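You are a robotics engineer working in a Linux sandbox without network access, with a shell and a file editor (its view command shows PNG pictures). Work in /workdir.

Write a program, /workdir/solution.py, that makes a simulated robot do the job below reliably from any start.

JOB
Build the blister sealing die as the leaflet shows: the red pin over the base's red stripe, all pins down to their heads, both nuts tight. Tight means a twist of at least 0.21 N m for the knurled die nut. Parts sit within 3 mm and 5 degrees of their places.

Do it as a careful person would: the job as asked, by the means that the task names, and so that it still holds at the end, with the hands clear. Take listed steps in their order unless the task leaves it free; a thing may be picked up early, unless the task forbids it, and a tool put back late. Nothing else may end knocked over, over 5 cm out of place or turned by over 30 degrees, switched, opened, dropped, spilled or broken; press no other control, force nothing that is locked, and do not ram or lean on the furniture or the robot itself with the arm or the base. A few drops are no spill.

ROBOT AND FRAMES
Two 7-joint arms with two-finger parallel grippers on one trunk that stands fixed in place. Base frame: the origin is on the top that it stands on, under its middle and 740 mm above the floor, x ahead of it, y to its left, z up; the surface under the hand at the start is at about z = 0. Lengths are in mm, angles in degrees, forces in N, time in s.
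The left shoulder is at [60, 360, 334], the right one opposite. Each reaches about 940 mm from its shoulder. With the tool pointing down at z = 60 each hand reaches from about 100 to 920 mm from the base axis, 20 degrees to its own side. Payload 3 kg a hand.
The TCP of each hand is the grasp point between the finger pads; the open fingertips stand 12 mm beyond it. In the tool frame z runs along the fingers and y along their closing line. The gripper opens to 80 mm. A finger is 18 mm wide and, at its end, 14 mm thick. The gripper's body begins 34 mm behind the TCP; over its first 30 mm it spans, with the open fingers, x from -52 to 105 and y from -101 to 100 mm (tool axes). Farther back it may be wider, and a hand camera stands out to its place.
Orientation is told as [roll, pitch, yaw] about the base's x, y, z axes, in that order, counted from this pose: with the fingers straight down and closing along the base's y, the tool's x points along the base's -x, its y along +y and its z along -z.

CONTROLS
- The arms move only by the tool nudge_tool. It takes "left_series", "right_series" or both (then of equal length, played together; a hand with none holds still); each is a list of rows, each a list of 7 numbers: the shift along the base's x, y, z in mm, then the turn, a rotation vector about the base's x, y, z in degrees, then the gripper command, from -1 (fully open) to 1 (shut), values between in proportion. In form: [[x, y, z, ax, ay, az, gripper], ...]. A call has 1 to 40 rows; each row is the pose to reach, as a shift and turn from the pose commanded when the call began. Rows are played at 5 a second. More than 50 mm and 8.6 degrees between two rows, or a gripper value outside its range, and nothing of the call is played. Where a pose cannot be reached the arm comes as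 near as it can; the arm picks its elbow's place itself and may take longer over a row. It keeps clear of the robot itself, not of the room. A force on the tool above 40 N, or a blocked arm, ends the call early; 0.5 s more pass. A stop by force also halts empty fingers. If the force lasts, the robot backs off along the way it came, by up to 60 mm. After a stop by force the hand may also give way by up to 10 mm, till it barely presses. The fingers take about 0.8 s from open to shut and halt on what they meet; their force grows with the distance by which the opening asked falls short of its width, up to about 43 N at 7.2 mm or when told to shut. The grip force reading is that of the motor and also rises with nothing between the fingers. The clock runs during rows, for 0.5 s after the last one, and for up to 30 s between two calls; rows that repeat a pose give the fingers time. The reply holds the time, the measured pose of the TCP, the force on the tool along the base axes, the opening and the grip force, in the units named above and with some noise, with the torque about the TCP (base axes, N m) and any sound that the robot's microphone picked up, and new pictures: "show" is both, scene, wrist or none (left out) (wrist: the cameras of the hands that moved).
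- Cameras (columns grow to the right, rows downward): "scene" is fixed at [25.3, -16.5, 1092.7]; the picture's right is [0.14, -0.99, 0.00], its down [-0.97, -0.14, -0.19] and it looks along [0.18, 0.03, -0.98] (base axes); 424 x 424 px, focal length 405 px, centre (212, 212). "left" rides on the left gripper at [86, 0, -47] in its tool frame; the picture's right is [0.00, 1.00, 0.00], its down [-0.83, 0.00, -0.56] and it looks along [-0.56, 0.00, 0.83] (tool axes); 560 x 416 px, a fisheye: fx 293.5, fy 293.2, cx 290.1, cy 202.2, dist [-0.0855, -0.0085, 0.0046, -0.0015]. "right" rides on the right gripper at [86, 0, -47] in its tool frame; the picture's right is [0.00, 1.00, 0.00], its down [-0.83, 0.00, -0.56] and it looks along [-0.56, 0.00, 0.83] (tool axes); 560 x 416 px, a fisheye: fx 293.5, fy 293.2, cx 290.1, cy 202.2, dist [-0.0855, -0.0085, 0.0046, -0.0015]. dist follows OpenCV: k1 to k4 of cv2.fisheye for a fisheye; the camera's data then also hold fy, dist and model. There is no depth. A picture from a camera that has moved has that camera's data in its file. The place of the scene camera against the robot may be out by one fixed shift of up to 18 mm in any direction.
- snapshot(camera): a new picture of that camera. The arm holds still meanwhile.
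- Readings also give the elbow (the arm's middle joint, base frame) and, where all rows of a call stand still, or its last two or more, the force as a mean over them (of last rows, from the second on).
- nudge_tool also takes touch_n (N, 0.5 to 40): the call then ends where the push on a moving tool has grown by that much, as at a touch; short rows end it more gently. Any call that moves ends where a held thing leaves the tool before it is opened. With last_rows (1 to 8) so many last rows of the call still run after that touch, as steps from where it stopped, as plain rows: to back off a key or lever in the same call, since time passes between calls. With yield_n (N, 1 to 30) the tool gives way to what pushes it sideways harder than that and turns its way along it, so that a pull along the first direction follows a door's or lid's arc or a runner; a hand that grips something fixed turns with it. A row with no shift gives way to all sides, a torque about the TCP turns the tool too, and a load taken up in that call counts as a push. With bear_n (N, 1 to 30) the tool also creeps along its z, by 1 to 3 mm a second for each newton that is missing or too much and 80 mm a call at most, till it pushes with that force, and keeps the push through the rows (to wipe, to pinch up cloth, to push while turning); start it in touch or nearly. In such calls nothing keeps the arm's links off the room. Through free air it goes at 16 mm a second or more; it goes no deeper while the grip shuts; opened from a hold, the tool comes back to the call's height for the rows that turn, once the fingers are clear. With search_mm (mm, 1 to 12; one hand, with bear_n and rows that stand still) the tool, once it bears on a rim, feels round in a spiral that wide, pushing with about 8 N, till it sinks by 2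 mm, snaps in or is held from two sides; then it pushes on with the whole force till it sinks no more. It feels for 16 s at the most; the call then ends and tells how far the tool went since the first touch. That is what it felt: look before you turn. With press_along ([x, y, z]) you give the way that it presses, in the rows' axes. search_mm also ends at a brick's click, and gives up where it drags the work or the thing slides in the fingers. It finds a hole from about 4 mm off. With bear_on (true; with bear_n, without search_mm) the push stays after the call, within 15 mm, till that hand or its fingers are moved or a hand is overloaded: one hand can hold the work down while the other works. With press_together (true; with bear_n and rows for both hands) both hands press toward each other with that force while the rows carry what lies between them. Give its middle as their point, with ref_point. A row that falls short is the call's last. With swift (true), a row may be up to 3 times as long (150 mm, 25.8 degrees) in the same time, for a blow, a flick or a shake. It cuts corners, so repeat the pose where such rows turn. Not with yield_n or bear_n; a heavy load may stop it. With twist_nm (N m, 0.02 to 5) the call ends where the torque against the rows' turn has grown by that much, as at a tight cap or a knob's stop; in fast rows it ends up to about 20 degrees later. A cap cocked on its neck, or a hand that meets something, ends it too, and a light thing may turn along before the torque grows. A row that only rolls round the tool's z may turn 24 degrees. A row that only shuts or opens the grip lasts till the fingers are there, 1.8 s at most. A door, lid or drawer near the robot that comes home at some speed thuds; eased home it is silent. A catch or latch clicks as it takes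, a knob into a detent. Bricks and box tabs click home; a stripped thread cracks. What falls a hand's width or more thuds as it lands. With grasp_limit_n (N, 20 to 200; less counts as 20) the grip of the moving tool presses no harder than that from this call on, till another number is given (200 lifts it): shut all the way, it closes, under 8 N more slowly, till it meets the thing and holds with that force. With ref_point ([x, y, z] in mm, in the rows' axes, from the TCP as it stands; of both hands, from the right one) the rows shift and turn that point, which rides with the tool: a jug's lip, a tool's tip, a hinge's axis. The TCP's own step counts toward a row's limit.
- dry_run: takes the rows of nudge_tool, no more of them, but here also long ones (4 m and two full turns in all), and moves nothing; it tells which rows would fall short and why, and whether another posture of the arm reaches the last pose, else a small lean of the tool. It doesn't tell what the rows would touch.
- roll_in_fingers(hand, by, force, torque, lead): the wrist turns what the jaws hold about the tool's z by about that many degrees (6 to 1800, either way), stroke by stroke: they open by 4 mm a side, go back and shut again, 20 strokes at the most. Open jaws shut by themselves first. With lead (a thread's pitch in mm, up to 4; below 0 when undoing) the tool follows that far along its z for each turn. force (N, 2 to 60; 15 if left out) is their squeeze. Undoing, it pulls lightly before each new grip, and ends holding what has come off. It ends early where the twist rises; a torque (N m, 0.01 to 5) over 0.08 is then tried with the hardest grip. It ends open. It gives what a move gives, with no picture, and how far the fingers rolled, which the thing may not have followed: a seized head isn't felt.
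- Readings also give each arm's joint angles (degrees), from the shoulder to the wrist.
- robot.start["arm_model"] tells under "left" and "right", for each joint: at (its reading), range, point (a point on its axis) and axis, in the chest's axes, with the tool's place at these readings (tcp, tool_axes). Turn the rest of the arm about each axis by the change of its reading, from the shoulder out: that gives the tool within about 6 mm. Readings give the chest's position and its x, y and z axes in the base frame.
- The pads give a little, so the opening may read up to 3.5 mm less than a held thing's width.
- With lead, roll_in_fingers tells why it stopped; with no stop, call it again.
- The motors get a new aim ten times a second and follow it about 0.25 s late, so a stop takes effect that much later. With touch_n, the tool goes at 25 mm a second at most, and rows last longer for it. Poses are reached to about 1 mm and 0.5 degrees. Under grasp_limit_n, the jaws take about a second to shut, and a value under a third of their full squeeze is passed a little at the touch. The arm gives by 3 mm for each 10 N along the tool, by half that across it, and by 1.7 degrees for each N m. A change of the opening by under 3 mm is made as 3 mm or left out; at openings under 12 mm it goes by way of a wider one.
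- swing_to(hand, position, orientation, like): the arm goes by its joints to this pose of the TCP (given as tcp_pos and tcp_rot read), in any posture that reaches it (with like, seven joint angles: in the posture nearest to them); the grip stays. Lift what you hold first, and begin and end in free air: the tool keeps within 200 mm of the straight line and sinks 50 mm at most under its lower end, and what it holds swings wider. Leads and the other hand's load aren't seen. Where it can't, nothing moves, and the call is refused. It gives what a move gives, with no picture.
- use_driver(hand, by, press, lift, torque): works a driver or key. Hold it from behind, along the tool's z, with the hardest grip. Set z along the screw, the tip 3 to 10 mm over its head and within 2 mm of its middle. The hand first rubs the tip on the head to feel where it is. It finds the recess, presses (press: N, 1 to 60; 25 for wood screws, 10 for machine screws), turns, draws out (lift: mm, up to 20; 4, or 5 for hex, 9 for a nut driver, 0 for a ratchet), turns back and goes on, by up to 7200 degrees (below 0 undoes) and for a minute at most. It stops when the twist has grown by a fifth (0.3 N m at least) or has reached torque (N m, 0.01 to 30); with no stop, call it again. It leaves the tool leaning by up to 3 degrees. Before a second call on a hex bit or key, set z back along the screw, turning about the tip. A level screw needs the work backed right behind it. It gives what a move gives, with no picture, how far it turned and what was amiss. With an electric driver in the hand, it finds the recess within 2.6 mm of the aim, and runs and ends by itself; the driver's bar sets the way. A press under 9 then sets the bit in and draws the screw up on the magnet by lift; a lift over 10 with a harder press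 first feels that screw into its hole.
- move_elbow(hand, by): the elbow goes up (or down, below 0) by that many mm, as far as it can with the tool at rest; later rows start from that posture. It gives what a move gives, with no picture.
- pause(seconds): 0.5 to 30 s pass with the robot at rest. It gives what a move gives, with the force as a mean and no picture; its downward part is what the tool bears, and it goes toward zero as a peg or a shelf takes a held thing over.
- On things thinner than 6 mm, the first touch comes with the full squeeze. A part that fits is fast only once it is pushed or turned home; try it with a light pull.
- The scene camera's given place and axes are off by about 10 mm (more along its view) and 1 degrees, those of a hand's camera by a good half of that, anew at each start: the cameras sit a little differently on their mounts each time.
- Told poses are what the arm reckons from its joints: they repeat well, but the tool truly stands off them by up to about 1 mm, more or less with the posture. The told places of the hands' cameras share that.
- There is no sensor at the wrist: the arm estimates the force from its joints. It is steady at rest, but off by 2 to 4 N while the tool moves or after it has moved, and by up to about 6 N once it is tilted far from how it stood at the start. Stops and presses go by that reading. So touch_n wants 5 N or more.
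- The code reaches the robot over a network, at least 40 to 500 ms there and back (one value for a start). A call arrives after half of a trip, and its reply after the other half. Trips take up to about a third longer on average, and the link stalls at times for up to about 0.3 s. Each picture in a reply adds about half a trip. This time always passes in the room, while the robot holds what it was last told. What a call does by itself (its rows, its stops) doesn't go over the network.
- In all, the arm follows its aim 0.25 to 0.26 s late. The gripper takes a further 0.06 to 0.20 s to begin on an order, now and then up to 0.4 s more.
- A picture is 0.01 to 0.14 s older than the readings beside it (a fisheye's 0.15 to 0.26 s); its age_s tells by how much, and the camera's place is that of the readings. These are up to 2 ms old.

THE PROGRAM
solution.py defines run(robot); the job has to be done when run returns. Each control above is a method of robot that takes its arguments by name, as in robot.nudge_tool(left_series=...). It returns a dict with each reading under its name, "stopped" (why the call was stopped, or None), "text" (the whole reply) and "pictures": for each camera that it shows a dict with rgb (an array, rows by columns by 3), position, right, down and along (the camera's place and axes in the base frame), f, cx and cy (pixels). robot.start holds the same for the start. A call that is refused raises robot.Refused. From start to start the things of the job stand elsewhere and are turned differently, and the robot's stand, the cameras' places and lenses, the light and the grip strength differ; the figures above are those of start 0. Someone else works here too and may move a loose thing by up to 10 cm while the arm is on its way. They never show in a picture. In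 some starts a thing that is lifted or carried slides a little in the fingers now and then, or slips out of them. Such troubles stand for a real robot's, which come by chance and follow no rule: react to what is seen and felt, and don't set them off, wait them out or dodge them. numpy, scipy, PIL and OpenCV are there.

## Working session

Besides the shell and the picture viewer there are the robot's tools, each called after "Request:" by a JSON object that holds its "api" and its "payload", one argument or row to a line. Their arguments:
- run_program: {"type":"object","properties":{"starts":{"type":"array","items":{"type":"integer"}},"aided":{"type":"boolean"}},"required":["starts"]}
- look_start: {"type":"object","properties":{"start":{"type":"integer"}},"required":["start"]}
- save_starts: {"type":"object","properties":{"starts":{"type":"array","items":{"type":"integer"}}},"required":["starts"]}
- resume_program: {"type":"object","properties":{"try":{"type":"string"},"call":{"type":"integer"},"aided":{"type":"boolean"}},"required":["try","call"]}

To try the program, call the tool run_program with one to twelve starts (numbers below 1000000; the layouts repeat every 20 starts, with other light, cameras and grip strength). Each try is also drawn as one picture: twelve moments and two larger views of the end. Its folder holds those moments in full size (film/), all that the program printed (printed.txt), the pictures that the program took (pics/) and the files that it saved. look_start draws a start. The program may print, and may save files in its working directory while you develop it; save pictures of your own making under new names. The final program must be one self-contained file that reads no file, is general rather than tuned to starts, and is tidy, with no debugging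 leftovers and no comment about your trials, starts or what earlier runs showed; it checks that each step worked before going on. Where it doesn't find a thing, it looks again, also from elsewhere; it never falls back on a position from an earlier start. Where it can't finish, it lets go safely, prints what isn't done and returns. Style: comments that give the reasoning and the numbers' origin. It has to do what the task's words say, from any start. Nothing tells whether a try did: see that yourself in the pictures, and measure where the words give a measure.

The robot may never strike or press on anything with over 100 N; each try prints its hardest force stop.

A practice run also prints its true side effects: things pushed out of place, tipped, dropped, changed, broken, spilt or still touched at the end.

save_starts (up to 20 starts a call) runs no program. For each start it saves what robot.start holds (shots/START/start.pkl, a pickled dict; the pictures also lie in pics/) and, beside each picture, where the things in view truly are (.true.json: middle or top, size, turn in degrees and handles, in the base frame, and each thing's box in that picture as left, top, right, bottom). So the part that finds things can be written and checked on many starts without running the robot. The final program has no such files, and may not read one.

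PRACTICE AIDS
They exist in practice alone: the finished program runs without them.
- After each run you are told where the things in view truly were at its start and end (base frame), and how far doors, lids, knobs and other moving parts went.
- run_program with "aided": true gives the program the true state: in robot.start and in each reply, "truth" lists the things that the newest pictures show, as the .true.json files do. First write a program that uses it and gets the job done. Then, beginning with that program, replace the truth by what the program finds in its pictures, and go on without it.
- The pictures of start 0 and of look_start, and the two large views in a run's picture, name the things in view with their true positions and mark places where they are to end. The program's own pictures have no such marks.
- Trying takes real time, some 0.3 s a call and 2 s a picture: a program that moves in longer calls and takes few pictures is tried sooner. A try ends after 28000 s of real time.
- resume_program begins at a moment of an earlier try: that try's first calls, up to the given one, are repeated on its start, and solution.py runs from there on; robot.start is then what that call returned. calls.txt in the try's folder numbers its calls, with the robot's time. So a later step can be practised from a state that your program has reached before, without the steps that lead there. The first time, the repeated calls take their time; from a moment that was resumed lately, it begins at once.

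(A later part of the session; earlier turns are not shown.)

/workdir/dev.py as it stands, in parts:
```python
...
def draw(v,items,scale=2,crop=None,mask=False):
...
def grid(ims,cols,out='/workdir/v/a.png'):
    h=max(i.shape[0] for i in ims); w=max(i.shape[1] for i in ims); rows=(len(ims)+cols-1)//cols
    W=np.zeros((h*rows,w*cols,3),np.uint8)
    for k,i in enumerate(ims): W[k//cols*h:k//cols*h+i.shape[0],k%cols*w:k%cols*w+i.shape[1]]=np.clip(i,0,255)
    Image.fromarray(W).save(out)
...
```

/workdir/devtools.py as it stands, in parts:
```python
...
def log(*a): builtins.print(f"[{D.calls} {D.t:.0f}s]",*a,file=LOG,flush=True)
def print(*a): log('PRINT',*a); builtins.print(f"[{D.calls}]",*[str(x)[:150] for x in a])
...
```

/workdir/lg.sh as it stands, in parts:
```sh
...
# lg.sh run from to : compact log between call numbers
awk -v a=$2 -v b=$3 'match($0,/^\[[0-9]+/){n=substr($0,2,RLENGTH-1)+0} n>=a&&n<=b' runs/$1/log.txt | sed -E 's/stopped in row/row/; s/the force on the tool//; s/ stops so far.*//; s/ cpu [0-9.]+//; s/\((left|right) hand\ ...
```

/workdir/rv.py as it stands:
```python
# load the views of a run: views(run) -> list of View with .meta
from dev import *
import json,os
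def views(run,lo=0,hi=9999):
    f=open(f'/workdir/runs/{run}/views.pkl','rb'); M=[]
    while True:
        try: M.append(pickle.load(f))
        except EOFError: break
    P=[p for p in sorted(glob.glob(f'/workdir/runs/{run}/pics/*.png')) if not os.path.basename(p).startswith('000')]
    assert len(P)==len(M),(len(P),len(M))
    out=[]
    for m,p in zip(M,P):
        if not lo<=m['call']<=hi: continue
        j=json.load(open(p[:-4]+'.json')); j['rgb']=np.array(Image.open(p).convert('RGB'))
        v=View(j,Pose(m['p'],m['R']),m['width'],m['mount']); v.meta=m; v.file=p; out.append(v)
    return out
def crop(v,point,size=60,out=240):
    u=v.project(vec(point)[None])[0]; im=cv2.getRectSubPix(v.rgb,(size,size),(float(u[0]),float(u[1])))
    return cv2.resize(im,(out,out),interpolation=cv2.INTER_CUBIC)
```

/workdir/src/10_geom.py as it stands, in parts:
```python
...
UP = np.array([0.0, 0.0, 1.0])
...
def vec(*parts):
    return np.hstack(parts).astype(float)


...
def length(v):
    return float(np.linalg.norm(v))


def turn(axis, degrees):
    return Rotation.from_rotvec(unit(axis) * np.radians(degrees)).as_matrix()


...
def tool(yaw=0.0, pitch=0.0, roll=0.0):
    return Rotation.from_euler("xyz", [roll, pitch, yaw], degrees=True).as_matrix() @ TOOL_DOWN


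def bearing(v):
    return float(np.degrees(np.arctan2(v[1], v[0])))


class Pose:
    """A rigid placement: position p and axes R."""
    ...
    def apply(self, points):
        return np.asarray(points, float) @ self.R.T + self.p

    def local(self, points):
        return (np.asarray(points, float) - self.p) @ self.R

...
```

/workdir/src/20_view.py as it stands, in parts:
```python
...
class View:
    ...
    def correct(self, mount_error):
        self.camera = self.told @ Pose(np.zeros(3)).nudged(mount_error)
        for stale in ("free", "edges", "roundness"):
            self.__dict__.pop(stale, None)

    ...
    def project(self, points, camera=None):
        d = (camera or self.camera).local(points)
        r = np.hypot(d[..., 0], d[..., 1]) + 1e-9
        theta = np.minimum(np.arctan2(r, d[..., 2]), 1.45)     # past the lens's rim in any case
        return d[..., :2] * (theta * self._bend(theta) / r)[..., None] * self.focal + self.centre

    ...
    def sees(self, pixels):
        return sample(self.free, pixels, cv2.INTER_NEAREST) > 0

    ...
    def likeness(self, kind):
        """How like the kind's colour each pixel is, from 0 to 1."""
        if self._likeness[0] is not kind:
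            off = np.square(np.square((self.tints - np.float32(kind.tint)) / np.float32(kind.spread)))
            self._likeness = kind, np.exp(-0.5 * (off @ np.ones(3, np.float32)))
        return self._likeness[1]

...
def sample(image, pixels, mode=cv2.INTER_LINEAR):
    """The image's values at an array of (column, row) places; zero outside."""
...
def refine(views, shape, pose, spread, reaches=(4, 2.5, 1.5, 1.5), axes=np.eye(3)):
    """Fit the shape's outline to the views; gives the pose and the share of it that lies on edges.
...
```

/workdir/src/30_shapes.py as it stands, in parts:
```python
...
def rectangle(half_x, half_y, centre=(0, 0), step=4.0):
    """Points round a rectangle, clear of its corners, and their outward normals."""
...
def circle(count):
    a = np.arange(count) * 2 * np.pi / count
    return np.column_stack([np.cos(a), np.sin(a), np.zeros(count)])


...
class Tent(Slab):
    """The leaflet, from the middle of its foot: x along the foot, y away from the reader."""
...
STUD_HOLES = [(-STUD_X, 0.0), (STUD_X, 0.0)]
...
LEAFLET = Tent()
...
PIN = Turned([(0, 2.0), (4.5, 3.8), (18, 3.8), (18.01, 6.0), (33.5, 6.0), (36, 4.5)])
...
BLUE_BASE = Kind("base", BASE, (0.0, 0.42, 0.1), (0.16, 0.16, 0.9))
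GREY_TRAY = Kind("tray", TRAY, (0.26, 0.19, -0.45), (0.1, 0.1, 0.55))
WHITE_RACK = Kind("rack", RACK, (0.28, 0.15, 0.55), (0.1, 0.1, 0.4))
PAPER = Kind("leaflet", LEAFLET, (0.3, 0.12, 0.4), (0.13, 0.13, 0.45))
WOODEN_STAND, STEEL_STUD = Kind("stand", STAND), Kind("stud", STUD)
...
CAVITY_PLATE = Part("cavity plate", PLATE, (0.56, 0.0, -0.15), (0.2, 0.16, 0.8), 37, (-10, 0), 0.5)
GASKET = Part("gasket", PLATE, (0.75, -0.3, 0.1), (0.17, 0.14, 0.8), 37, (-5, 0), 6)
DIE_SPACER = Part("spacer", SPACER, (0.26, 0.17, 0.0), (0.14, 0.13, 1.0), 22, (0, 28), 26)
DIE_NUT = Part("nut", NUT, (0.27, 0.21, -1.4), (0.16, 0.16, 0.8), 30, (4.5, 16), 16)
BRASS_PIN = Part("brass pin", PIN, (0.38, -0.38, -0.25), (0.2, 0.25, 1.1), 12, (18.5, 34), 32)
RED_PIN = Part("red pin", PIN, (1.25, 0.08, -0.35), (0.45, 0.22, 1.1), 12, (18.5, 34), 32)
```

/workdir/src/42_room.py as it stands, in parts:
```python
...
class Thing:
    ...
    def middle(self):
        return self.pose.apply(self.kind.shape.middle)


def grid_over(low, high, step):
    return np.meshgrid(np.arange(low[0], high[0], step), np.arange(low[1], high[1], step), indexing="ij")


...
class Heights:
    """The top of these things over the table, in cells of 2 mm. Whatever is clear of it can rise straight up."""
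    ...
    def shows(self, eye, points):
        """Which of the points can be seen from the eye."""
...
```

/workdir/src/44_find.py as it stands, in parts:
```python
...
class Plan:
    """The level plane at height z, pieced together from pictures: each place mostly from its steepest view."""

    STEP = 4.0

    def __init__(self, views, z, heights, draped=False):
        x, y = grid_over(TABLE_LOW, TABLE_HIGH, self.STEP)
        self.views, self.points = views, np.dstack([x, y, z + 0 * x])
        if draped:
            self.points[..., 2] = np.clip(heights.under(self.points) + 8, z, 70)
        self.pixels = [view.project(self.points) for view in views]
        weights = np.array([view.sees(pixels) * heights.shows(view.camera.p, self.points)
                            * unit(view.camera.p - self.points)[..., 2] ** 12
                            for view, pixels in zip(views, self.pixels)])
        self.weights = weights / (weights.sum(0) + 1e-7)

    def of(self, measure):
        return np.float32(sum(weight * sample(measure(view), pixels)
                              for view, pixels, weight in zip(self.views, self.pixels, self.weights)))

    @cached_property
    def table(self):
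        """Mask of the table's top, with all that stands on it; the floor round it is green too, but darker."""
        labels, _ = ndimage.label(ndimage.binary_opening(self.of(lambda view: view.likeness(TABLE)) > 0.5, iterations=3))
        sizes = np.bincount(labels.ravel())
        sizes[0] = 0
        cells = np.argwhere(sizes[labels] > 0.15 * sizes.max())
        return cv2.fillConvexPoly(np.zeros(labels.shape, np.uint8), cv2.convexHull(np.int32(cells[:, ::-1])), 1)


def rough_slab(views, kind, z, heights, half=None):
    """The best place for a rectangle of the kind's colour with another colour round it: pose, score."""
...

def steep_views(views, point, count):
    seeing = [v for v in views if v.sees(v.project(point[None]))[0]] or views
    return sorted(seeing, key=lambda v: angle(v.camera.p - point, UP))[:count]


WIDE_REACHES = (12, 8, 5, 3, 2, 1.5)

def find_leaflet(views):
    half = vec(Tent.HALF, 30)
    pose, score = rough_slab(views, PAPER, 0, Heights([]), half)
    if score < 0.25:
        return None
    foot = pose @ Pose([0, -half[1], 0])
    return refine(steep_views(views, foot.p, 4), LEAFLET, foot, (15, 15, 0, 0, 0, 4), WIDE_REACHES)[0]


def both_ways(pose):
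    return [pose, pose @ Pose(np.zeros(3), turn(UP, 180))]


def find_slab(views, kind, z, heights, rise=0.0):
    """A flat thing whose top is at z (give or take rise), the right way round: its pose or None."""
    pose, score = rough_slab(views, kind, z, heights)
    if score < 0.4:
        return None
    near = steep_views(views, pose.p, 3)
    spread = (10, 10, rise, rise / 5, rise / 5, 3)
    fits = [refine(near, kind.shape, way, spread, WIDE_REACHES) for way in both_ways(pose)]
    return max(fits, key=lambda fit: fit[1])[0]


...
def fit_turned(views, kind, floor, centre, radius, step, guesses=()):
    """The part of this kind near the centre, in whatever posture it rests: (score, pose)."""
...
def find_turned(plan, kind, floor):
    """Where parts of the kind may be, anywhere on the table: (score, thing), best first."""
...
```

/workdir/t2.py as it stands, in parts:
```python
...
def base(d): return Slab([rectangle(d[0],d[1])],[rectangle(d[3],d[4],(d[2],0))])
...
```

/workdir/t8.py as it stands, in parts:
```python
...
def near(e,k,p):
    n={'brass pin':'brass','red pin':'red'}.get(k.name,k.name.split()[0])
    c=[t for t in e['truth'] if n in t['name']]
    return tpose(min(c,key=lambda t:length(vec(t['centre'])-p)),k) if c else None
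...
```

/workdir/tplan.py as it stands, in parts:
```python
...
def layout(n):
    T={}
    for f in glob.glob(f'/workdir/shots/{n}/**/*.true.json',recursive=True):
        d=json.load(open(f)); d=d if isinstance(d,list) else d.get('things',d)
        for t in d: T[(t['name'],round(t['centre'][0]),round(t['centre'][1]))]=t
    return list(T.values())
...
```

View /workdir/v/a.png

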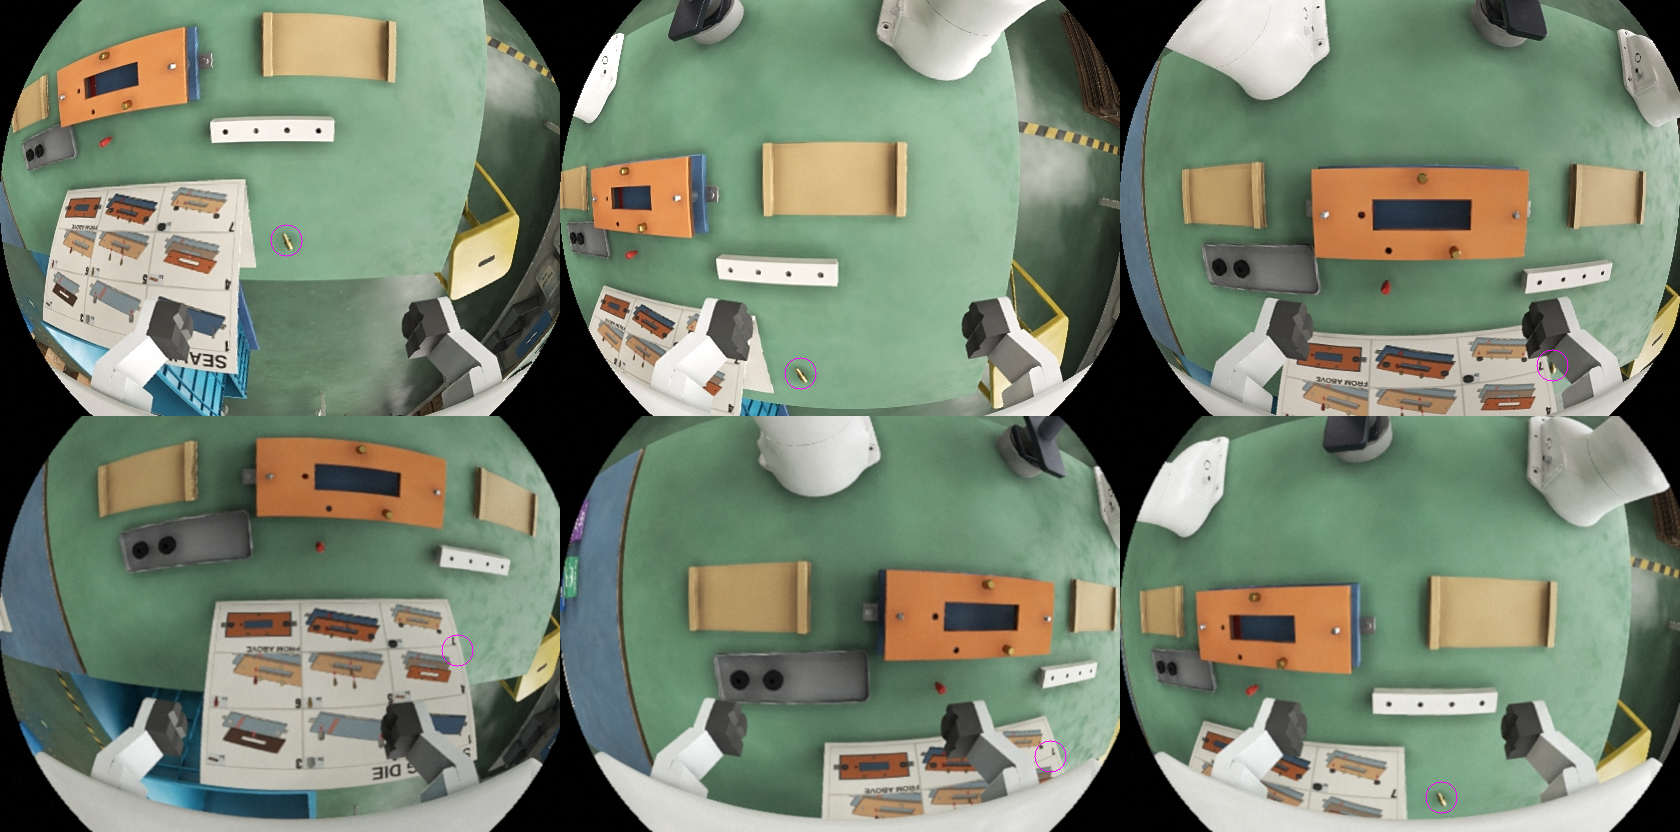

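```bash
cd /workdir && cat >> rv.py <<'E'
import re
def stock(run,call):
    """things of the last take_stock at or before this call (fixtures only), from the log"""
    txt=open(f'/workdir/runs/{run}/log.txt').read(); out={}
    for m in re.finditer(r'\[(\d+) \d+s\] take_stock \n((?:      .*\n)+)',txt):
        if int(m[1])>call and out: break
        for l in m[2].split('\n'):
            k={'leaflet':PAPER,'tray':GREY_TRAY,'rack':WHITE_RACK,'base':BLUE_BASE}.get(l.split('[')[0].strip())
            if k: out[k]=Thing(k,Pose(vec([float(x) for x in l.split('[')[1].split(']')[0].split()]),turn(UP,float(l.split('yaw')[1]))))
    T=list(out.values()); b=out[BLUE_BASE].pose
    for s in (-1,1): T.append(Thing(WOODEN_STAND,Pose([b.p[0]-20,b.p[1]+s*335,16],b.R)))
    return T+[Thing(STEEL_STUD,b@Pose(vec(s,0))) for s in STUD_HOLES]
def truth_of(V):
    T={}
    for v in V:
        for t in v.meta['truth']: T[(t['name'],round(t['centre'][0]),round(t['centre'][1]))]=t
    return list(T.values())
def plates_of(T):
    return [Thing(CAVITY_PLATE if 'cav' in t['name'] else GASKET,Pose(vec(t['centre'][:2],t['centre'][2]+t['size'][2]/2),turn(UP,t['yaw']))) for t in T if 'cavity' in t['name'] or 'gasket' in t['name']]
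E
cat > /tmp/a.py <<'E'
import sys; sys.path.insert(0,'/workdir')
from rv import *
V=views('015_start11',279,300)[:6]
floor=Heights(stock('015_start11',300)+plates_of(truth_of(V)))
plan=Plan(V,20,floor,draped=True); kind=BRASS_PIN
def promise(view):
    like = view.likeness(kind)
    spot, around = (cv2.GaussianBlur(like, (0, 0), s * kind.shape.radius) for s in (0.45, 2.0))
    return view.roundness * (spot - 0.6 * around)
L=plan.of(promise); i,j=int((619-70)/4),int((141+700)/4)
print(L[i-3:i+4,j-3:j+4].max(),plan.table[i,j],np.sort(L[L==ndimage.maximum_filter(L,7)])[::-1][:14]*100)
c=vec(619,141,20)
seeing = [v for v in plan.views if floor.shows(v.camera.p, c)]
sv=steep_views(seeing,c,3); r=fit_turned(sv,kind,floor,c,18,2.0); print(len(seeing),r[0],r[1].p,r[1].tilt)
ims=[crop(v,(619,141,6),40) for v in sv]+[cv2.resize(np.uint8(cv2.getRectSubPix(v.likeness(kind),(40,40),tuple(map(float,v.project(vec(619,141,6)[None])[0])))*255),(240,240))[...,None].repeat(3,2) for v in sv]
ims+=[draw(v,[(PIN,r[1])],6,240) for v in sv]
grid(ims,3)
print([(round(s,2),t.middle.round()) for s,t in find_turned(plan,kind,floor)])
E
python3 /tmp/a.py; grep find_turned runs/015_start11/log.txt | grep brass | cut -c1-200
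```

```text
0.07662451 1 [32.04 27.14 26.69 22.34 18.58 15.04 14.41 14.28 14.1  13.75 13.63 13.49 12.65 12.  ]
4 0.4541628067443282 [603.4  135.97   9.93] 96.31358469114123
[(0.46, array([ 322., -550.,   19.])), (0.37, array([242., 285.,  20.])), (0.36, array([321., 286.,  18.])), (0.33, array([ 255., -129.,   70.])), (0.33, array([ 234., -547.,   18.])), (0.27, array([184., 530.,  13.])), (0.26, array([ 310., -372.,   21.])), (0.25, array([344., -89.,  71.])), (0.24, array([249., 118.,  21.])), (0.21, array([ 242., -366.,   32.]))]
[56 100s] find_turned brass pin 0.74@[114 -55  20]/0 0.72@[236  45  17]/0 0.40@[221 696  16]/36 0.35@[215 498  19]/30 0.33@[589 555   5]/76 0.32@[223 586  18]/0 cpu 3.2
[202 328s] find_turned brass pin 0.74@[114 -55  20]/0 0.74@[236  46  18]/0 0.73@[585 126  15]/0 0.41@[ 321 -552   17]/42 0.37@[319 284  19]/38 0.34@[618 514   4]/80 cpu 3.2
[300 486s] find_turned brass pin 0.47@[ 322 -550   18]/44 0.37@[242 285  20]/38 0.36@[321 286  18]/35 0.33@[ 234 -547   18]/35 0.27@[184 530  13]/34 0.26@[ 310 -372   21]/102 cpu 3.7
[328 546s] find_turned brass pin 0.40@[244 687  17]/49 0.37@[236 587  15]/48 0.33@[312 286  15]/96 0.32@[235 537  15]/41 0.31@[ 312 -538   21]/47 0.30@[249 625  18]/0 cpu 2.4
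[358 613s] find_turned brass pin 0.38@[306 286  19]/51 0.35@[251 284   8]/83 0.31@[ 235 -547   16]/38 0.30@[222 586  18]/0 0.30@[210 512  15]/41 0.29@[ 314 -538   19]/47 cpu 3.2
[394 680s] find_turned brass pin 0.41@[316 284  15]/48 0.39@[ 322 -552   17]/40 0.34@[256 598  15]/40 0.34@[624 513   5]/86 0.32@[250 500  16]/38 0.30@[251 550  15]/40 cpu 3.5
[425 751s] find_turned brass pin 0.45@[ 234 -550   20]/46 0.36@[243 285  19]/40 0.34@[322 285  20]/32 0.32@[ 322 -547   17]/31 0.32@[ 246 -384   15]/60 0.26@[207 536  16]/26 cpu 3.1
[471 846s] find_turned brass pin 0.37@[235 587  15]/46 0.37@[248 289   8]/81 0.32@[312 286  15]/96 0.31@[250 519  19]/0 0.31@[241 633  16]/50 0.30@[621 545  13]/38 cpu 3.3
[502 916s] find_turned brass pin 0.43@[215 643  15]/25 0.37@[315 286  19]/49 0.34@[215 499  17]/31 0.33@[ 313 -554   15]/55 0.33@[251 285   8]/86 0.31@[223 585  18]/0 cpu 3.5
[533 986s] find_turned brass pin 0.38@[ 322 -552   16]/42 0.36@[320 285  19]/37 0.35@[256 600  15]/35 0.34@[624 513   5]/88 0.32@[251 287  14]/90 0.30@[250 552  15]/40 cpu 3.1
```

View /workdir/v/a.png

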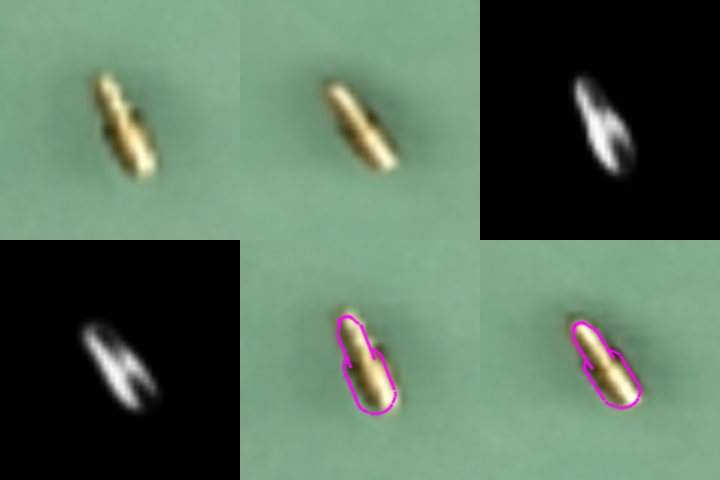

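```bash
cd /workdir && cat > /tmp/a.py <<'E'
import sys; sys.path.insert(0,'/workdir')
from rv import *
import collections
B=[];W=[];P=[];O=[]
for s in (1,2,3,5,6,8,9,11,12,16,17,19):
    run=f'015_start{s}'; F=stock(run,999); b=[];w=[]
    for v in views(run,55,999):
        if v.meta['load']: continue
        T=v.meta['truth']
        for t in T:
            if 'brass' in t['name'] and t['centre'][2]<25:
                c=vec(t['centre'])
                pts=c+ (circle(12)*2.5 if t['tilt']>60 else np.vstack([circle(6)*3+z*UP for z in (5,9,13)]))
                px=v.project(pts)
                if v.sees(px).all() and (('box' not in t) or True): b.append(sample(v.tints,px))
        for f in F:
            if f.kind is WOODEN_STAND and not any(('cavity' in t['name'] or 'gasket' in t['name']) and length(vec(t['centre'])-f.pose.p)<200 for t in T):
                pts=f.pose.apply([[x,y,0 if abs(x)>86 else -13] for x in (-93,-60,0,60,93) for y in (-40,0,40)]); px=v.project(pts); ok=v.sees(px)
                if ok.all() and v.tool.p[2]>250: w.append(sample(v.tints,px))
    b=np.vstack(b); b=b[np.linalg.norm(b[:,:2],axis=1)>0.15]; B.append(b)
    print(s,'brass',len(b),np.percentile(b,[10,50,90],axis=0).T.ravel(), end=' ')
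    if w: w=np.vstack(w); W.append(w); print('wood',len(w),np.percentile(w,[10,50,90],axis=0).T.ravel())
    else: print()
pickle.dump((B,W),open('/tmp/bw.pkl','wb'))
im=np.full((500,1000,3),255,np.uint8)
for X,c in ((np.vstack(W),(0,0,255)),(np.vstack(B),(220,120,0))):
    for x in X[::2]:
        cv2.circle(im,(int(50+x[0]*450),int(130-x[1]*350)),1,c,-1); cv2.circle(im,(int(800+x[2]*180),int(130-x[1]*350)),1,c,-1)
grid([im],1)
E
python3 /tmp/a.py
```

```text
Traceback (most recent call last):
  File "/tmp/a.py", line 7, in <module>
    for v in views(run,55,999):
             ~~~~~^^^^^^^^^^^^
  File "/workdir/rv.py", line 10, in views
    assert len(P)==len(M),(len(P),len(M))
           ^^^^^^^^^^^^^^
AssertionError: (84, 67)
```

View /workdir/v/a.png

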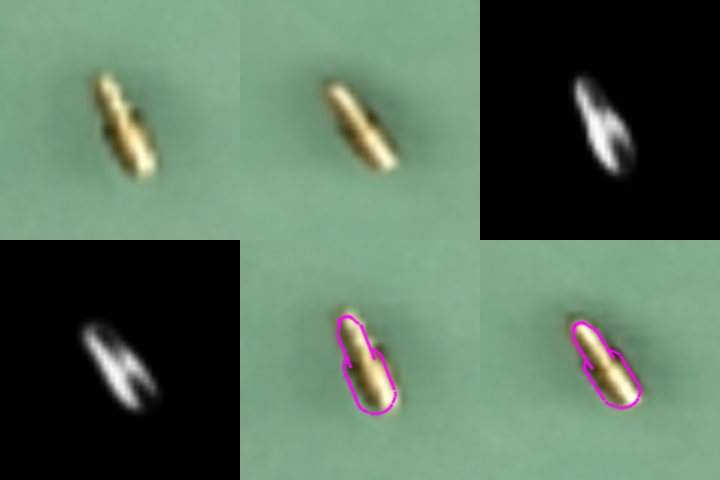

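```bash
cd /workdir && sed -i 's/    assert len(P)==len(M),(len(P),len(M))/    assert len(P)>=len(M),(len(P),len(M))/' rv.py && python3 /tmp/a.py
```

```text
1 brass 288 [ 0.27  0.41  0.47 -0.48 -0.41 -0.3  -0.7  -0.31  0.33] 
2 brass 2263 [ 0.29  0.36  0.42 -0.44 -0.34 -0.12 -0.64 -0.33  0.2 ] wood 720 [ 0.35  0.4   0.46 -0.17 -0.12  0.04  0.12  0.3   0.51]
3 brass 579 [ 0.2   0.32  0.42 -0.49 -0.37 -0.16 -0.74 -0.41  0.1 ] 
5 brass 294 [ 0.25  0.38  0.45 -0.52 -0.44 -0.35 -0.76 -0.42  0.18] 
6 brass 324 [ 0.28  0.39  0.48 -0.48 -0.41 -0.27 -0.73 -0.37  0.28] 
8 brass 1621 [ 0.18  0.38  0.72 -0.47 -0.32 -0.18 -0.57 -0.25  0.16] wood 630 [ 0.36  0.42  0.46 -0.16 -0.12 -0.04  0.13  0.25  0.43]
9 brass 254 [ 0.27  0.39  0.47 -0.54 -0.45 -0.21 -0.71 -0.27  0.57] 
11 brass 934 [ 0.22  0.3   0.4  -0.49 -0.25  0.17 -0.65 -0.03  0.56] wood 885 [ 0.35  0.4   0.46 -0.16 -0.12 -0.01  0.12  0.24  0.4 ]
12 brass 1637 [ 0.2   0.35  0.47 -0.51 -0.4  -0.18 -0.74 -0.45  0.09] wood 630 [ 0.34  0.4   0.46 -0.16 -0.11  0.01  0.14  0.29  0.48]
16 brass 827 [ 0.25  0.38  0.47 -0.5  -0.38 -0.25 -0.74 -0.31  0.06] wood 165 [ 0.34  0.39  0.45 -0.16 -0.11 -0.03  0.12  0.29  0.41]
17 brass 342 [ 0.29  0.4   0.48 -0.5  -0.41 -0.23 -0.75 -0.38  0.34] 
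19 brass 1898 [ 0.25  0.36  0.44 -0.5  -0.35 -0.17 -0.84 -0.41  0.07] 
```

View /workdir/v/a.png

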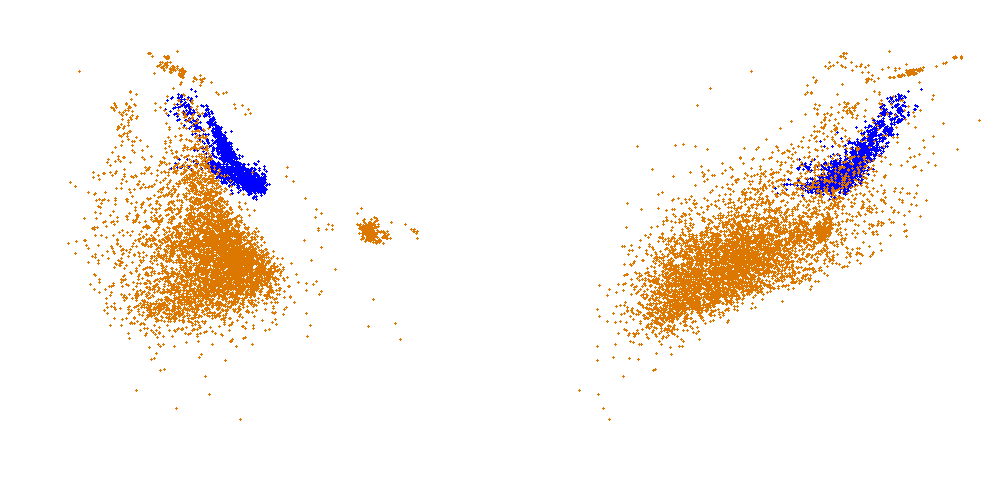

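```bash
cd /workdir && cat > ts.py <<'E'
# offline test of find_turned on recorded surveys:  ts.py run [run...]
from rv import *
KN={'spacer':DIE_SPACER,'brass':BRASS_PIN,'red stop':RED_PIN,'nut':DIE_NUT}
def surveys(run):
    V=views(run); mount={v.meta['hand']:v.meta['mount'] for v in V}
    calls=[int(m) for m in re.findall(r'\[(\d+) \d+s\] take_stock',open(f'/workdir/runs/{run}/log.txt').read())]; last=0
    for c in calls:
        S=[v for v in V if last<v.meta['call']<=c and any('survey' in w for w in v.meta['who'])]; last=c
        for v in S: v.correct(mount[v.meta['hand']])
        yield c,S
        for v in S: v.__dict__.clear()
def test(run,maxn=3,kinds=KN):
    for n,(c,S) in enumerate(surveys(run)):
        if n>=maxn: break
        T=truth_of(S); F=stock(run,c); floor=Heights(F+plates_of(T)); plan=Plan(S,20,floor,draped=True); base=[f for f in F if f.kind is BLUE_BASE][0].pose
        line=f"{run[4:]}@{c}"
        for nm,k in kinds.items():
            tr=[t for t in T if nm in t['name']]
            fitted=lambda t:abs(base.local(vec(t['centre']))[:2]).max()<135 and abs(base.local(vec(t['centre']))[1])<56 and t['tilt']<5
            loose=[t for t in tr if not fitted(t)]
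            if not loose: continue
            found=find_turned(plan,k,floor); near=lambda t,th:length((vec(t['centre'])-th.middle)[:2])<9
            sc=[max([s for s,th in found if near(t,th)],default=0) for t in loose]
            fal=[(s,th) for s,th in found if not any(length((vec(t['centre'])-th.middle)[:2])<18 for t in tr)]
            line+=f" | {nm[:3]} "+' '.join(f"{s*100:.0f}"+('L' if t['tilt']>20 else '')+(f"{vec(t['centre']).astype(int)}" if s<0.4 else '') for s,t in zip(sc,loose))+(f" F{fal[0][0]*100:.0f}"+(str(fal[0][1].middle.astype(int)) if fal[0][0]>0.33 else '') if fal else '')
        print(line,flush=True)
if __name__=='__main__':
    for r in sys.argv[1:]: test(r)
E
sed -i 's/BRASS_PIN = Part("brass pin", PIN, (0.38, -0.38, -0.25), (0.2, 0.25, 1.1)/BRASS_PIN = Part("brass pin", PIN, (0.37, -0.43, -0.25), (0.19, 0.19, 1.1)/' src/30_shapes.py
time (python3 ts.py 015_start{1,2,3,5,6,8} > /tmp/o1 & python3 ts.py 015_start{9,11,12,16,17,19} > /tmp/o2; wait); cat /tmp/o1 /tmp/o2
```

```text
start1@56 | spa 51 63 F31 | bra 69 45 74 F36[564 564   5] | red 72 F29 | nut 81 82
start2@57 | spa 60 50 F31 | bra 59 52L 81 F47[550 600   5] | red 74 F31 | nut 79 83
start9@56 | spa 59 67 F35[404  87  41] | bra 65 70 76 F36[598 564   5] | red 81 F27 | nut 84 80 F21
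start11@56 | spa 69 69 F35[296  20  21] | bra 70 73 68 F40[220 696  16] | red 78 F26 | nut 74 76 F23Traceback (most recent call last):
  File "/workdir/ts.py", line 28, in <module>
    for r in sys.argv[1:]: test(r)
                           ~~~~^^^
  File "/workdir/ts.py", line 13, in test
    for n,(c,S) in enumerate(surveys(run)):
                   ~~~~~~~~~^^^^^^^^^^^^^^
  File "/workdir/ts.py", line 8, in surveys
    S=[v for v in V if last<v.meta['call']<=c and any('survey' in w for w in v.meta['who'])]; last=c
                            ^^^^^^
AttributeError: 'View' object has no attribute 'meta'
Traceback (most recent call last):
  File "/workdir/ts.py", line 28, in <module>
    for r in sys.argv[1:]: test(r)
                           ~~~~^^^
  File "/workdir/ts.py", line 13, in test
    for n,(c,S) in enumerate(surveys(run)):
                   ~~~~~~~~~^^^^^^^^^^^^^^
  File "/workdir/ts.py", line 8, in surveys
    S=[v for v in V if last<v.meta['call']<=c and any('survey' in w for w in v.meta['who'])]; last=c
                            ^^^^^^
AttributeError: 'View' object has no attribute 'meta'

real	0m20.508s
user	0m38.502s
sys	0m0.803s
```

```bash
cd /workdir && python3 - <<'E'
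s=open('ts.py').read()
s=s.replace("        for v in S: v.__dict__.clear()\n","        V=[v for v in V if v.meta['call']>c]\n")
open('ts.py','w').write(s)
E
cat > ts.sh <<'E'
#!/bin/bash
export OMP_NUM_THREADS=1 OPENBLAS_NUM_THREADS=1
python3 ts.py 015_start{1,2,3,5,6,8} > /tmp/o1 & python3 ts.py 015_start{9,11,12,16,17,19} > /tmp/o2; wait; cat /tmp/o1 /tmp/o2
E
chmod +x ts.sh; time ./ts.sh
```

```text
start1@56 | spa 51 63 F31 | bra 69 45 74 F36[564 564   5] | red 72 F29 | nut 81 82
start2@57 | spa 60 50 F31 | bra 59 52L 81 F47[550 600   5] | red 74 F31 | nut 79 83
start2@185 | bra 67 51L 75 F34[244 595  12] | red 42L | nut 81 82
start2@243 | bra 67 37L[413 264   6] 73 F35[268 383  17] | red 52L F24 | nut 84 87
start3@57 | spa 63 69 F26 | bra 66 52 68 F37[626 650   6] | red 68 F29 | nut 78 79 F21
start3@91 | spa 72 71 F36[ 408 -370    8] | bra 66 56 65 F43[266 706  15] | red 68 F28 | nut 78 82
start5@57 | spa 70 66 F33 | bra 77 65 83 F56[675 549  14] | red 74 F33[293 -95  28] | nut 85 87 F20
start6@56 | spa 72 68 F33[410  90  38] | bra 77 82 50 F42[594 552   5] | red 79 F28 | nut 81 85 F20
start8@57 | spa 62 59 F34[247  19  23] | bra 83 55 82 F34[557 520   4] | red 68 F27 | nut 75 78 F21
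start8@113 | spa 71 F32 | bra 77 79 85 F36[576 512   6] | red 65 F27 | nut 73 75
start8@313 | bra 77 0L[ 198 -225   18] 0L[ 202 -134   65] F41[521 499   6] | red 71 F21 | nut 79 72 F21
start9@56 | spa 59 67 F35[404  87  41] | bra 65 70 76 F36[598 564   5] | red 81 F27 | nut 84 80 F21
start11@56 | spa 69 69 F35[296  20  21] | bra 70 73 68 F40[220 696  16] | red 78 F26 | nut 74 76 F23
start11@202 | bra 71 72 71 F33[618 514   3] | red 75 F20 | nut 79 81 F21
start11@300 | bra 26L[619 141   6] F35[462 504  17] | red 79 F28 | nut 81 80
start12@56 | spa 56 63 F44[ 349 -399    9] | bra 49L 70 76 F41[554 501   5] | red 79 F29 | nut 73 78 F27
start12@166 | bra 37L[272 -78  18] 75 84 F38[478 509   7] | red 80 F27 | nut 88 83 F28
start12@236 | bra 58L 64 70 F38[540 498   7] | red 66 F24 | nut 87 82
start16@57 | spa 70 71 F35[404 135  40] | bra 37[240 114  18] 75 58 F40[597 599   5] | red 72 F27 | nut 82 85 F22
start16@193 | bra 0[240 114  18] 67 63 F40[269 697  16] | red 82 | nut 83 82 F21
start16@244 | bra 62 66 64 F37[592 601   5] | red 80 F22 | nut 81 77
start17@57 | spa 58 52 F32 | bra 61 69 69 F32 | red 74 F28 | nut 75 74
start19@58 | spa 65 68 F48[578 -48   7] | bra 71 62 70 F41[599 550   5] | red 86 F27 | nut 88 88 F25
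start19@120 | spa 36L[ 385 -343   15] F29 | bra 70 62 67 F41[617 550   5] | red 79 F27 | nut 82 87 F21
start19@141 | spa 35L[ 385 -343   15] F29 | bra 69 64 71 F34[591 549   7] | red 75 F25 | nut 79 80
real	1m54.015s
user	3m20.616s
sys	0m1.431s
```

```bash
cd /workdir && cat > /tmp/a.py <<'E'
import sys; sys.path.insert(0,'/workdir')
from ts import *
import dev
ims=[]
for s in (2,5,11,19,3,12):
    run=f'015_start{s}'; c,S=next(surveys(run)); F=stock(run,c); base=[f for f in F if f.kind is BLUE_BASE][0].pose; print(s,base.p)
    dev.TABLE_LOW,dev.TABLE_HIGH=(-100,-800),(800,800)
    plan=Plan(S,0,Heights(F[:1]))
    im=np.dstack([plan.of(lambda v:v.image[...,k]) for k in range(3)]).astype(np.uint8).copy()
    e=plan.table-cv2.erode(plan.table,np.ones((3,3),np.uint8)); im[e>0]=(255,0,255)
    o=(base.p[:2]-(-100,-800))/4
    cv2.rectangle(im,(int(o[1]-150),int(o[0]-100)),(int(o[1]+150),int(o[0]+100)),(255,255,0),1)
    ims.append(cv2.resize(im,None,fx=1.4,fy=1.4))
grid(ims,3)
E
python3 /tmp/a.py
```

```text
2 [249.4 -29.3  12.4]
5 [250.1 -28.8  12.4]
11 [ 299.7 -128.4   12.7]
19 [300.3 -79.6  12.5]
3 [300.9  20.9  12.7]
12 [ 249.7 -128.6   11.7]
```

View /workdir/v/a.png

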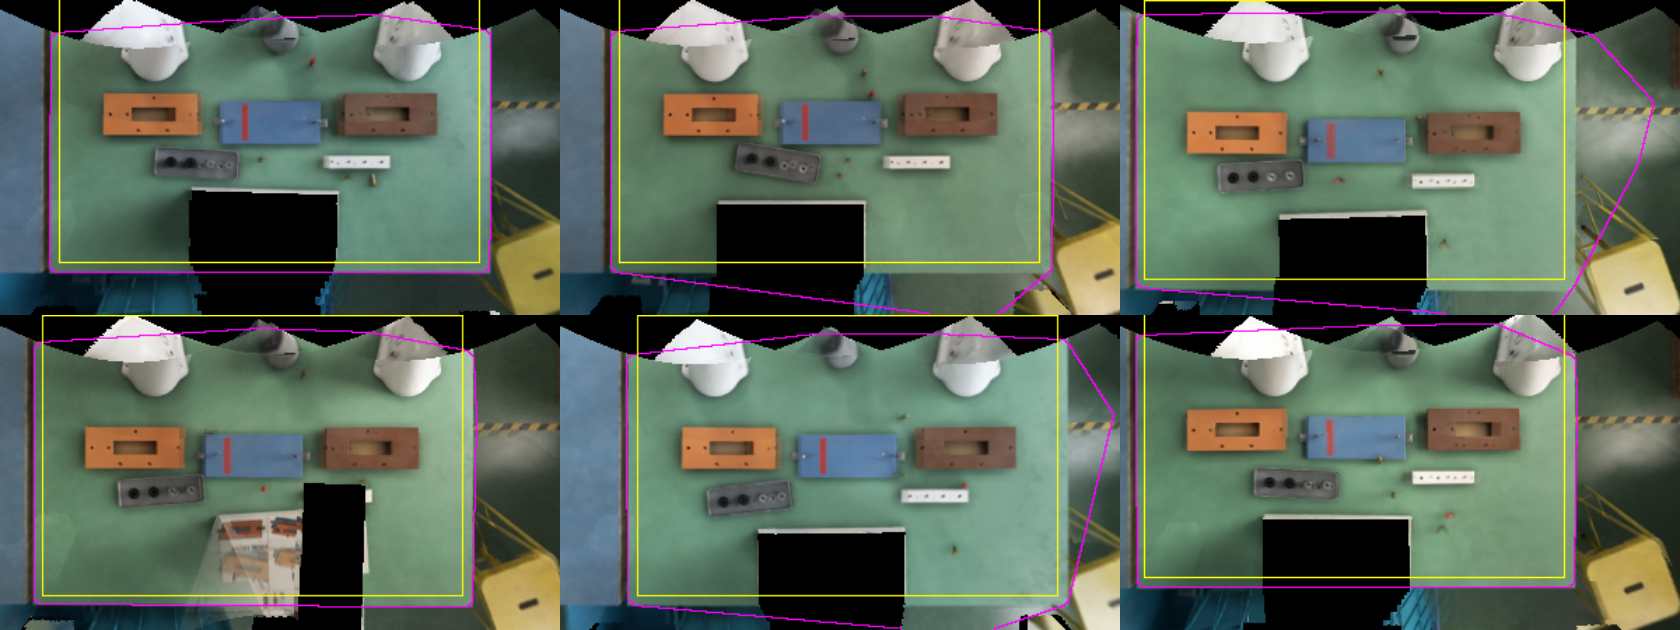

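```bash
cd /workdir && for s in 1 2 3 5 6 8 9 11 12 16 17 19; do echo -n "$s: "; grep -E "^      leaflet" runs/015_start$s/log.txt | sed -E 's/ +leaflet \[ *([-0-9]+)[.0-9]* +([-0-9]+).*yaw ([-0-9]+).*/(\1,\2,\3)/' | tr '\n' ' '; echo; done; for s in 8 12 19; do for k in tray rack; do echo -n "$s $k: "; grep -E "^      $k" runs/015_start$s/log.txt | sed -E 's/ +[a-z]+ \[ *([-0-9]+)[.0-9]* +([-0-9]+).*yaw ([-0-9]+).*/(\1,\2,\3)/' | tr '\n' ' '; echo; done; done
python3 - <<'E'
import sys; sys.path.insert(0,'/workdir')
from tplan import layout
for n in range(20):
    T=layout(n); c=[t for t in T if 'cavity' in t['name']][0]['centre']; b=(c[0]+20,c[1]-335)
    print(n,b,[(t['name'][:4],round(t['centre'][0]-b[0]),round(t['centre'][1]-b[1]),round(t['yaw'])) for t in T if 'leaflet' in t['name'] or 'tray' in t['name'] or 'rack' in t['name']])
E
```

```text
1: (456,-52,-90) 
2: (438,-46,-91) (437,-46,-91) (438,-45,-91) (437,-46,-91) (438,-46,-91) (437,-46,-91) (438,-45,-91) (437,-45,-91) (438,-46,-91) 
3: (507,-27,-89) (506,-27,-89) 
5: (471,-139,-90) 
6: (517,-100,-91) 
8: (465,-150,-89) (464,-150,-89) (466,-150,-89) (465,-151,-89) (465,-150,-89) (464,-150,-89) (466,-150,-89) (464,-151,-89) (465,-150,-89) (464,-150,-89) 
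9: (515,-104,-91) 
11: (505,-136,-88) (504,-136,-88) (504,-135,-88) (504,-136,-88) (504,-136,-88) (504,-136,-88) (504,-135,-88) (504,-135,-88) (504,-136,-88) (503,-136,-88) 
12: (469,-179,-90) (468,-179,-90) (470,-179,-90) (468,-180,-90) (468,-179,-90) (468,-179,-90) (470,-179,-90) (468,-179,-90) (468,-179,-90) (468,-179,-90) (469,-179,-90) 
16: (504,-29,-89) (503,-30,-90) (504,-30,-89) 
17: (511,2,-89) 
19: (595,244,178) (454,31,-86) (424,17,-77) (454,30,-86) (580,242,178) (496,31,-80) (497,30,-80) (495,30,-80) (497,31,-80) 
8 tray: (377,-350,-81) (377,-351,-82) (375,-350,98) (377,-351,-81) (376,-350,-82) (376,-351,-82) (375,-350,-81) (376,-351,-81) (376,-351,-82) (376,-351,-82) 
8 rack: (358,119,-89) (359,120,-89) (358,119,-89) (358,120,-90) (358,120,-89) (359,120,-89) (358,119,-90) (359,120,-90) (358,120,-90) (359,120,-89) 
12 tray: (377,-297,-92) (379,-298,87) (375,-297,-92) (378,-299,87) (376,-298,-91) (378,-298,87) (375,-297,-92) (378,-299,-92) (377,-297,-92) (379,-298,-91) (375,-297,-92) 
12 rack: (359,120,-90) (360,121,-90) (358,120,-90) (359,120,-90) (358,120,-90) (360,120,-90) (358,121,-90) (359,120,-90) (358,120,-89) (359,121,-90) (358,120,-89) 
19 tray: (397,-341,-85) (399,-341,-85) (397,-344,-86) (398,-343,-86) (397,-341,-86) (399,-341,-86) (397,-344,-86) (398,-341,-86) (397,-341,-85) 
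19 rack: (524,235,-176) (410,169,-90) (409,168,-90) (410,170,-90) (524,231,2) (410,169,-90) (409,168,-90) (409,170,-90) (409,170,-90) 
0 (300.0, 20.0) [('leaf', 309, 0, -91), ('die ', 119, -309, -101)]
1 (250.0, -80.0) [('die ', 120, -213, -91), ('leaf', 300, 27, -90)]
2 (250.0, -30.0) [('leaf', 284, -17, -92), ('die ', 114, -209, -93)]
3 (300.0, 20.0) [('leaf', 300, -47, -89), ('die ', 119, -281, -83)]
4 (300.0, 20.0) [('leaf', 272, 86, -78), ('die ', 106, -311, -89)]
5 (250.0, -30.0) [('leaf', 315, -110, -90), ('die ', 111, -151, -99)]
6 (300.0, -80.0) [('leaf', 311, -24, -92), ('die ', 134, -165, -87)]
7 (300.0, -80.0) [('leaf', 302, 2, -89), ('die ', 123, -160, -100)]
8 (250.0, -130.0) [('leaf', 311, -20, -89), ('die ', 127, -222, -83)]
9 (300.0, -80.0) [('leaf', 308, -27, -91), ('die ', 115, -186, -95)]
10 (250.0, -130.0) [('leaf', 294, -3, -90), ('die ', 115, -264, -100)]
11 (300.0, -130.0) [('leaf', 298, -3, -88), ('die ', 99, -270, -86)]
12 (250.0, -130.0) [('leaf', 315, -52, -91), ('die ', 129, -170, -93)]
13 (250.0, -130.0) [('leaf', 280, -22, -87), ('die ', 107, -285, -94)]
14 (300.0, -130.0) [('leaf', 304, -43, -91), ('die ', 127, -284, -87)]
15 (250.0, -130.0) [('leaf', 316, 37, -90), ('die ', 136, -296, -90)]
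16 (300.0, -30.0) [('leaf', 299, 0, -90), ('die ', 117, -255, -100)]
17 (300.0, 20.0) [('leaf', 306, -16, -89), ('die ', 125, -259, -79)]
18 (300.0, -130.0) [('die ', 117, -269, -87), ('leaf', 304, 43, -94)]
19 (300.0, -80.0) [('leaf', 250, 117, -86), ('die ', 100, -263, -86)]
```

```bash
cd /workdir && python3 - <<'E'
s=open('src/44_find.py').read()
a=s.index('    @cached_property\n    def table(self):'); b=s.index('def steep_views')
s=s[:a].rstrip()+'''


def rough_slabs(views, kind, z, heights, half, yaws):
    """For each yaw, the best place for a rectangle of the kind's colour with another colour round it:
    (score, pose), best first."""
    step, rim = Plan.STEP, 14.0
    plan = Plan(views, z, heights)
    like = plan.of(lambda view: view.likeness(kind))
    reach = step * np.ceil(length(half + rim) / step)
    x, y = grid_over((-reach, -reach), (reach + 1, reach + 1), step)
    found = []
    for yaw in yaws:
        local = Pose(np.zeros(3), turn(UP, yaw)).local(np.dstack([x, y, 0 * x]))[..., :2]
        outside = (np.abs(local) - half).max(-1)
        inner, ring = outside < 0, (outside > 0) & (outside < rim)
        if kind is PAPER:       # the strip at its foot goes on toward the back
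            ring &= local[..., 1] < 0
        score = cv2.filter2D(like, -1, np.float32(inner / inner.sum() - ring / ring.sum()),
                             borderType=cv2.BORDER_CONSTANT)
        cell = np.unravel_index(score.argmax(), score.shape)
        found.append((float(score[cell]), Pose(plan.points[cell], turn(UP, yaw))))
    return sorted(found, key=lambda entry: -entry[0])


'''+s[b:]
a=s.index('def find_leaflet'); b=s.index('def both_ways')
s=s[:a]+'''def find_leaflet(views):
    """The leaflet, which faces the robot: its pose or None. Its white foot gives guesses, its edges decide."""
    half = vec(Tent.HALF, 30)
    feet = [pose @ Pose([0, -half[1], 0]) for _, pose in
            rough_slabs(views, PAPER, 0, Heights([]), half, range(-135, -44, 3))[:8]]
    fits = [refine(views, LEAFLET, foot, (15, 15, 0, 0, 0, 4), (20, 15) + WIDE_REACHES) for foot in feet]
    pose, quality = max(fits, key=lambda fit: fit[1])
    print([round(f[1],2) for f in fits])
    return pose if quality > 0.3 else None


'''+s[b:]
s=s.replace("    pose, score = rough_slab(views, kind, z, heights)\n","    score, pose = rough_slabs(views, kind, z, heights, kind.shape.half, range(-180, 0, 3))[0]\n")
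open('src/44_find.py','w').write(s)
E
cat > /tmp/a.py <<'E'
import sys; sys.path.insert(0,'/workdir')
from ts import *
for s in (19,1,2,3,5,6,8,9,11,12,16,17):
    run=f'015_start{s}'
    for n,(c,S) in enumerate(surveys(run)):
        if n>=(5 if s==19 else 1): break
        t0=time.time(); p=find_leaflet(S); tr=[t for t in truth_of(S) if 'leaflet' in t['name']][0]
        T=Pose(vec(tr['centre'][:2],0),turn(UP,tr['yaw']))
        print(s,c,p and (T.local(p.p),round(bearing(p.R[:,0])-tr['yaw'],1)),round(time.time()-t0,1))
print([f.split('/')[-2] for f in DATA])
E
python3 /tmp/a.py
```

```text
[0.69, 0.69, 0.29, 0.24, 0.69, 0.25, 0.27, 0.3]
19 58 (array([ -0.73, -94.91,   0.  ]), -0.3) 1.3
[0.7, 0.7, 0.7, 0.29, 0.3, 0.28, 0.27, 0.7]
19 120 (array([ -0.6 , -95.89,   0.  ]), -0.4) 1.3
[0.28, 0.24, 0.31, 0.77, 0.26, 0.77, 0.77, 0.3]
19 141 (array([  0.22, -94.29,   0.  ]), -0.3) 1.2
[0.72, 0.72, 0.72, 0.27, 0.29, 0.28, 0.25, 0.25]
19 162 (array([  0.37, -95.31,   0.  ]), -0.2) 1.2
[0.64, 0.64, 0.28, 0.64, 0.33, 0.29, 0.32, 0.28]
19 182 (array([ -0.95, -94.84,   0.  ]), -0.3) 1.2
[0.64, 0.64, 0.65, 0.63, 0.64, 0.42, 0.27, 0.28]
1 56 (array([ -0.72, -94.25,   0.  ]), -0.5) 1.2
[0.63, 0.62, 0.63, 0.63, 0.63, 0.62, 0.59, 0.31]
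2 57 (array([  2.04, -95.99,   0.  ]), 0.3) 1.2
[0.81, 0.81, 0.81, 0.81, 0.81, 0.64, 0.81, 0.27]
3 57 (array([ -0.58, -92.38,   0.  ]), -0.2) 1.2
[0.86, 0.86, 0.86, 0.85, 0.85, 0.85, 0.24, 0.85]
5 57 (array([ -0.09, -94.06,   0.  ]), -0.0) 1.2
[0.84, 0.84, 0.84, 0.84, 0.68, 0.84, 0.64, 0.35]
6 56 (array([ -0.34, -93.98,   0.  ]), 0.3) 1.1
[0.7, 0.7, 0.71, 0.71, 0.71, 0.47, 0.7, 0.42]
8 57 (array([ -1.51, -95.48,   0.  ]), -0.4) 0.8
[0.74, 0.74, 0.74, 0.74, 0.74, 0.74, 0.32, 0.33]
9 56 (array([ -0.94, -93.02,   0.  ]), -0.4) 0.7
[0.58, 0.58, 0.57, 0.58, 0.57, 0.58, 0.39, 0.38]
11 56 (array([  0.21, -93.66,   0.  ]), -0.6) 0.8
[0.69, 0.69, 0.69, 0.69, 0.69, 0.3, 0.35, 0.43]
12 56 (array([ -1.16, -95.09,   0.  ]), 0.4) 0.7
[0.63, 0.63, 0.63, 0.63, 0.63, 0.49, 0.63, 0.34]
16 57 (array([ -0.71, -94.75,   0.  ]), 0.1) 0.7
[0.67, 0.67, 0.67, 0.67, 0.66, 0.66, 0.66, 0.24]
17 57 (array([ -0.12, -94.22,   0.  ]), -0.3) 0.7
['007_start0', '008_start1', '007_start2', '008_start4', '008_start7', '008_start10', '008_start12', '008_start13']
```

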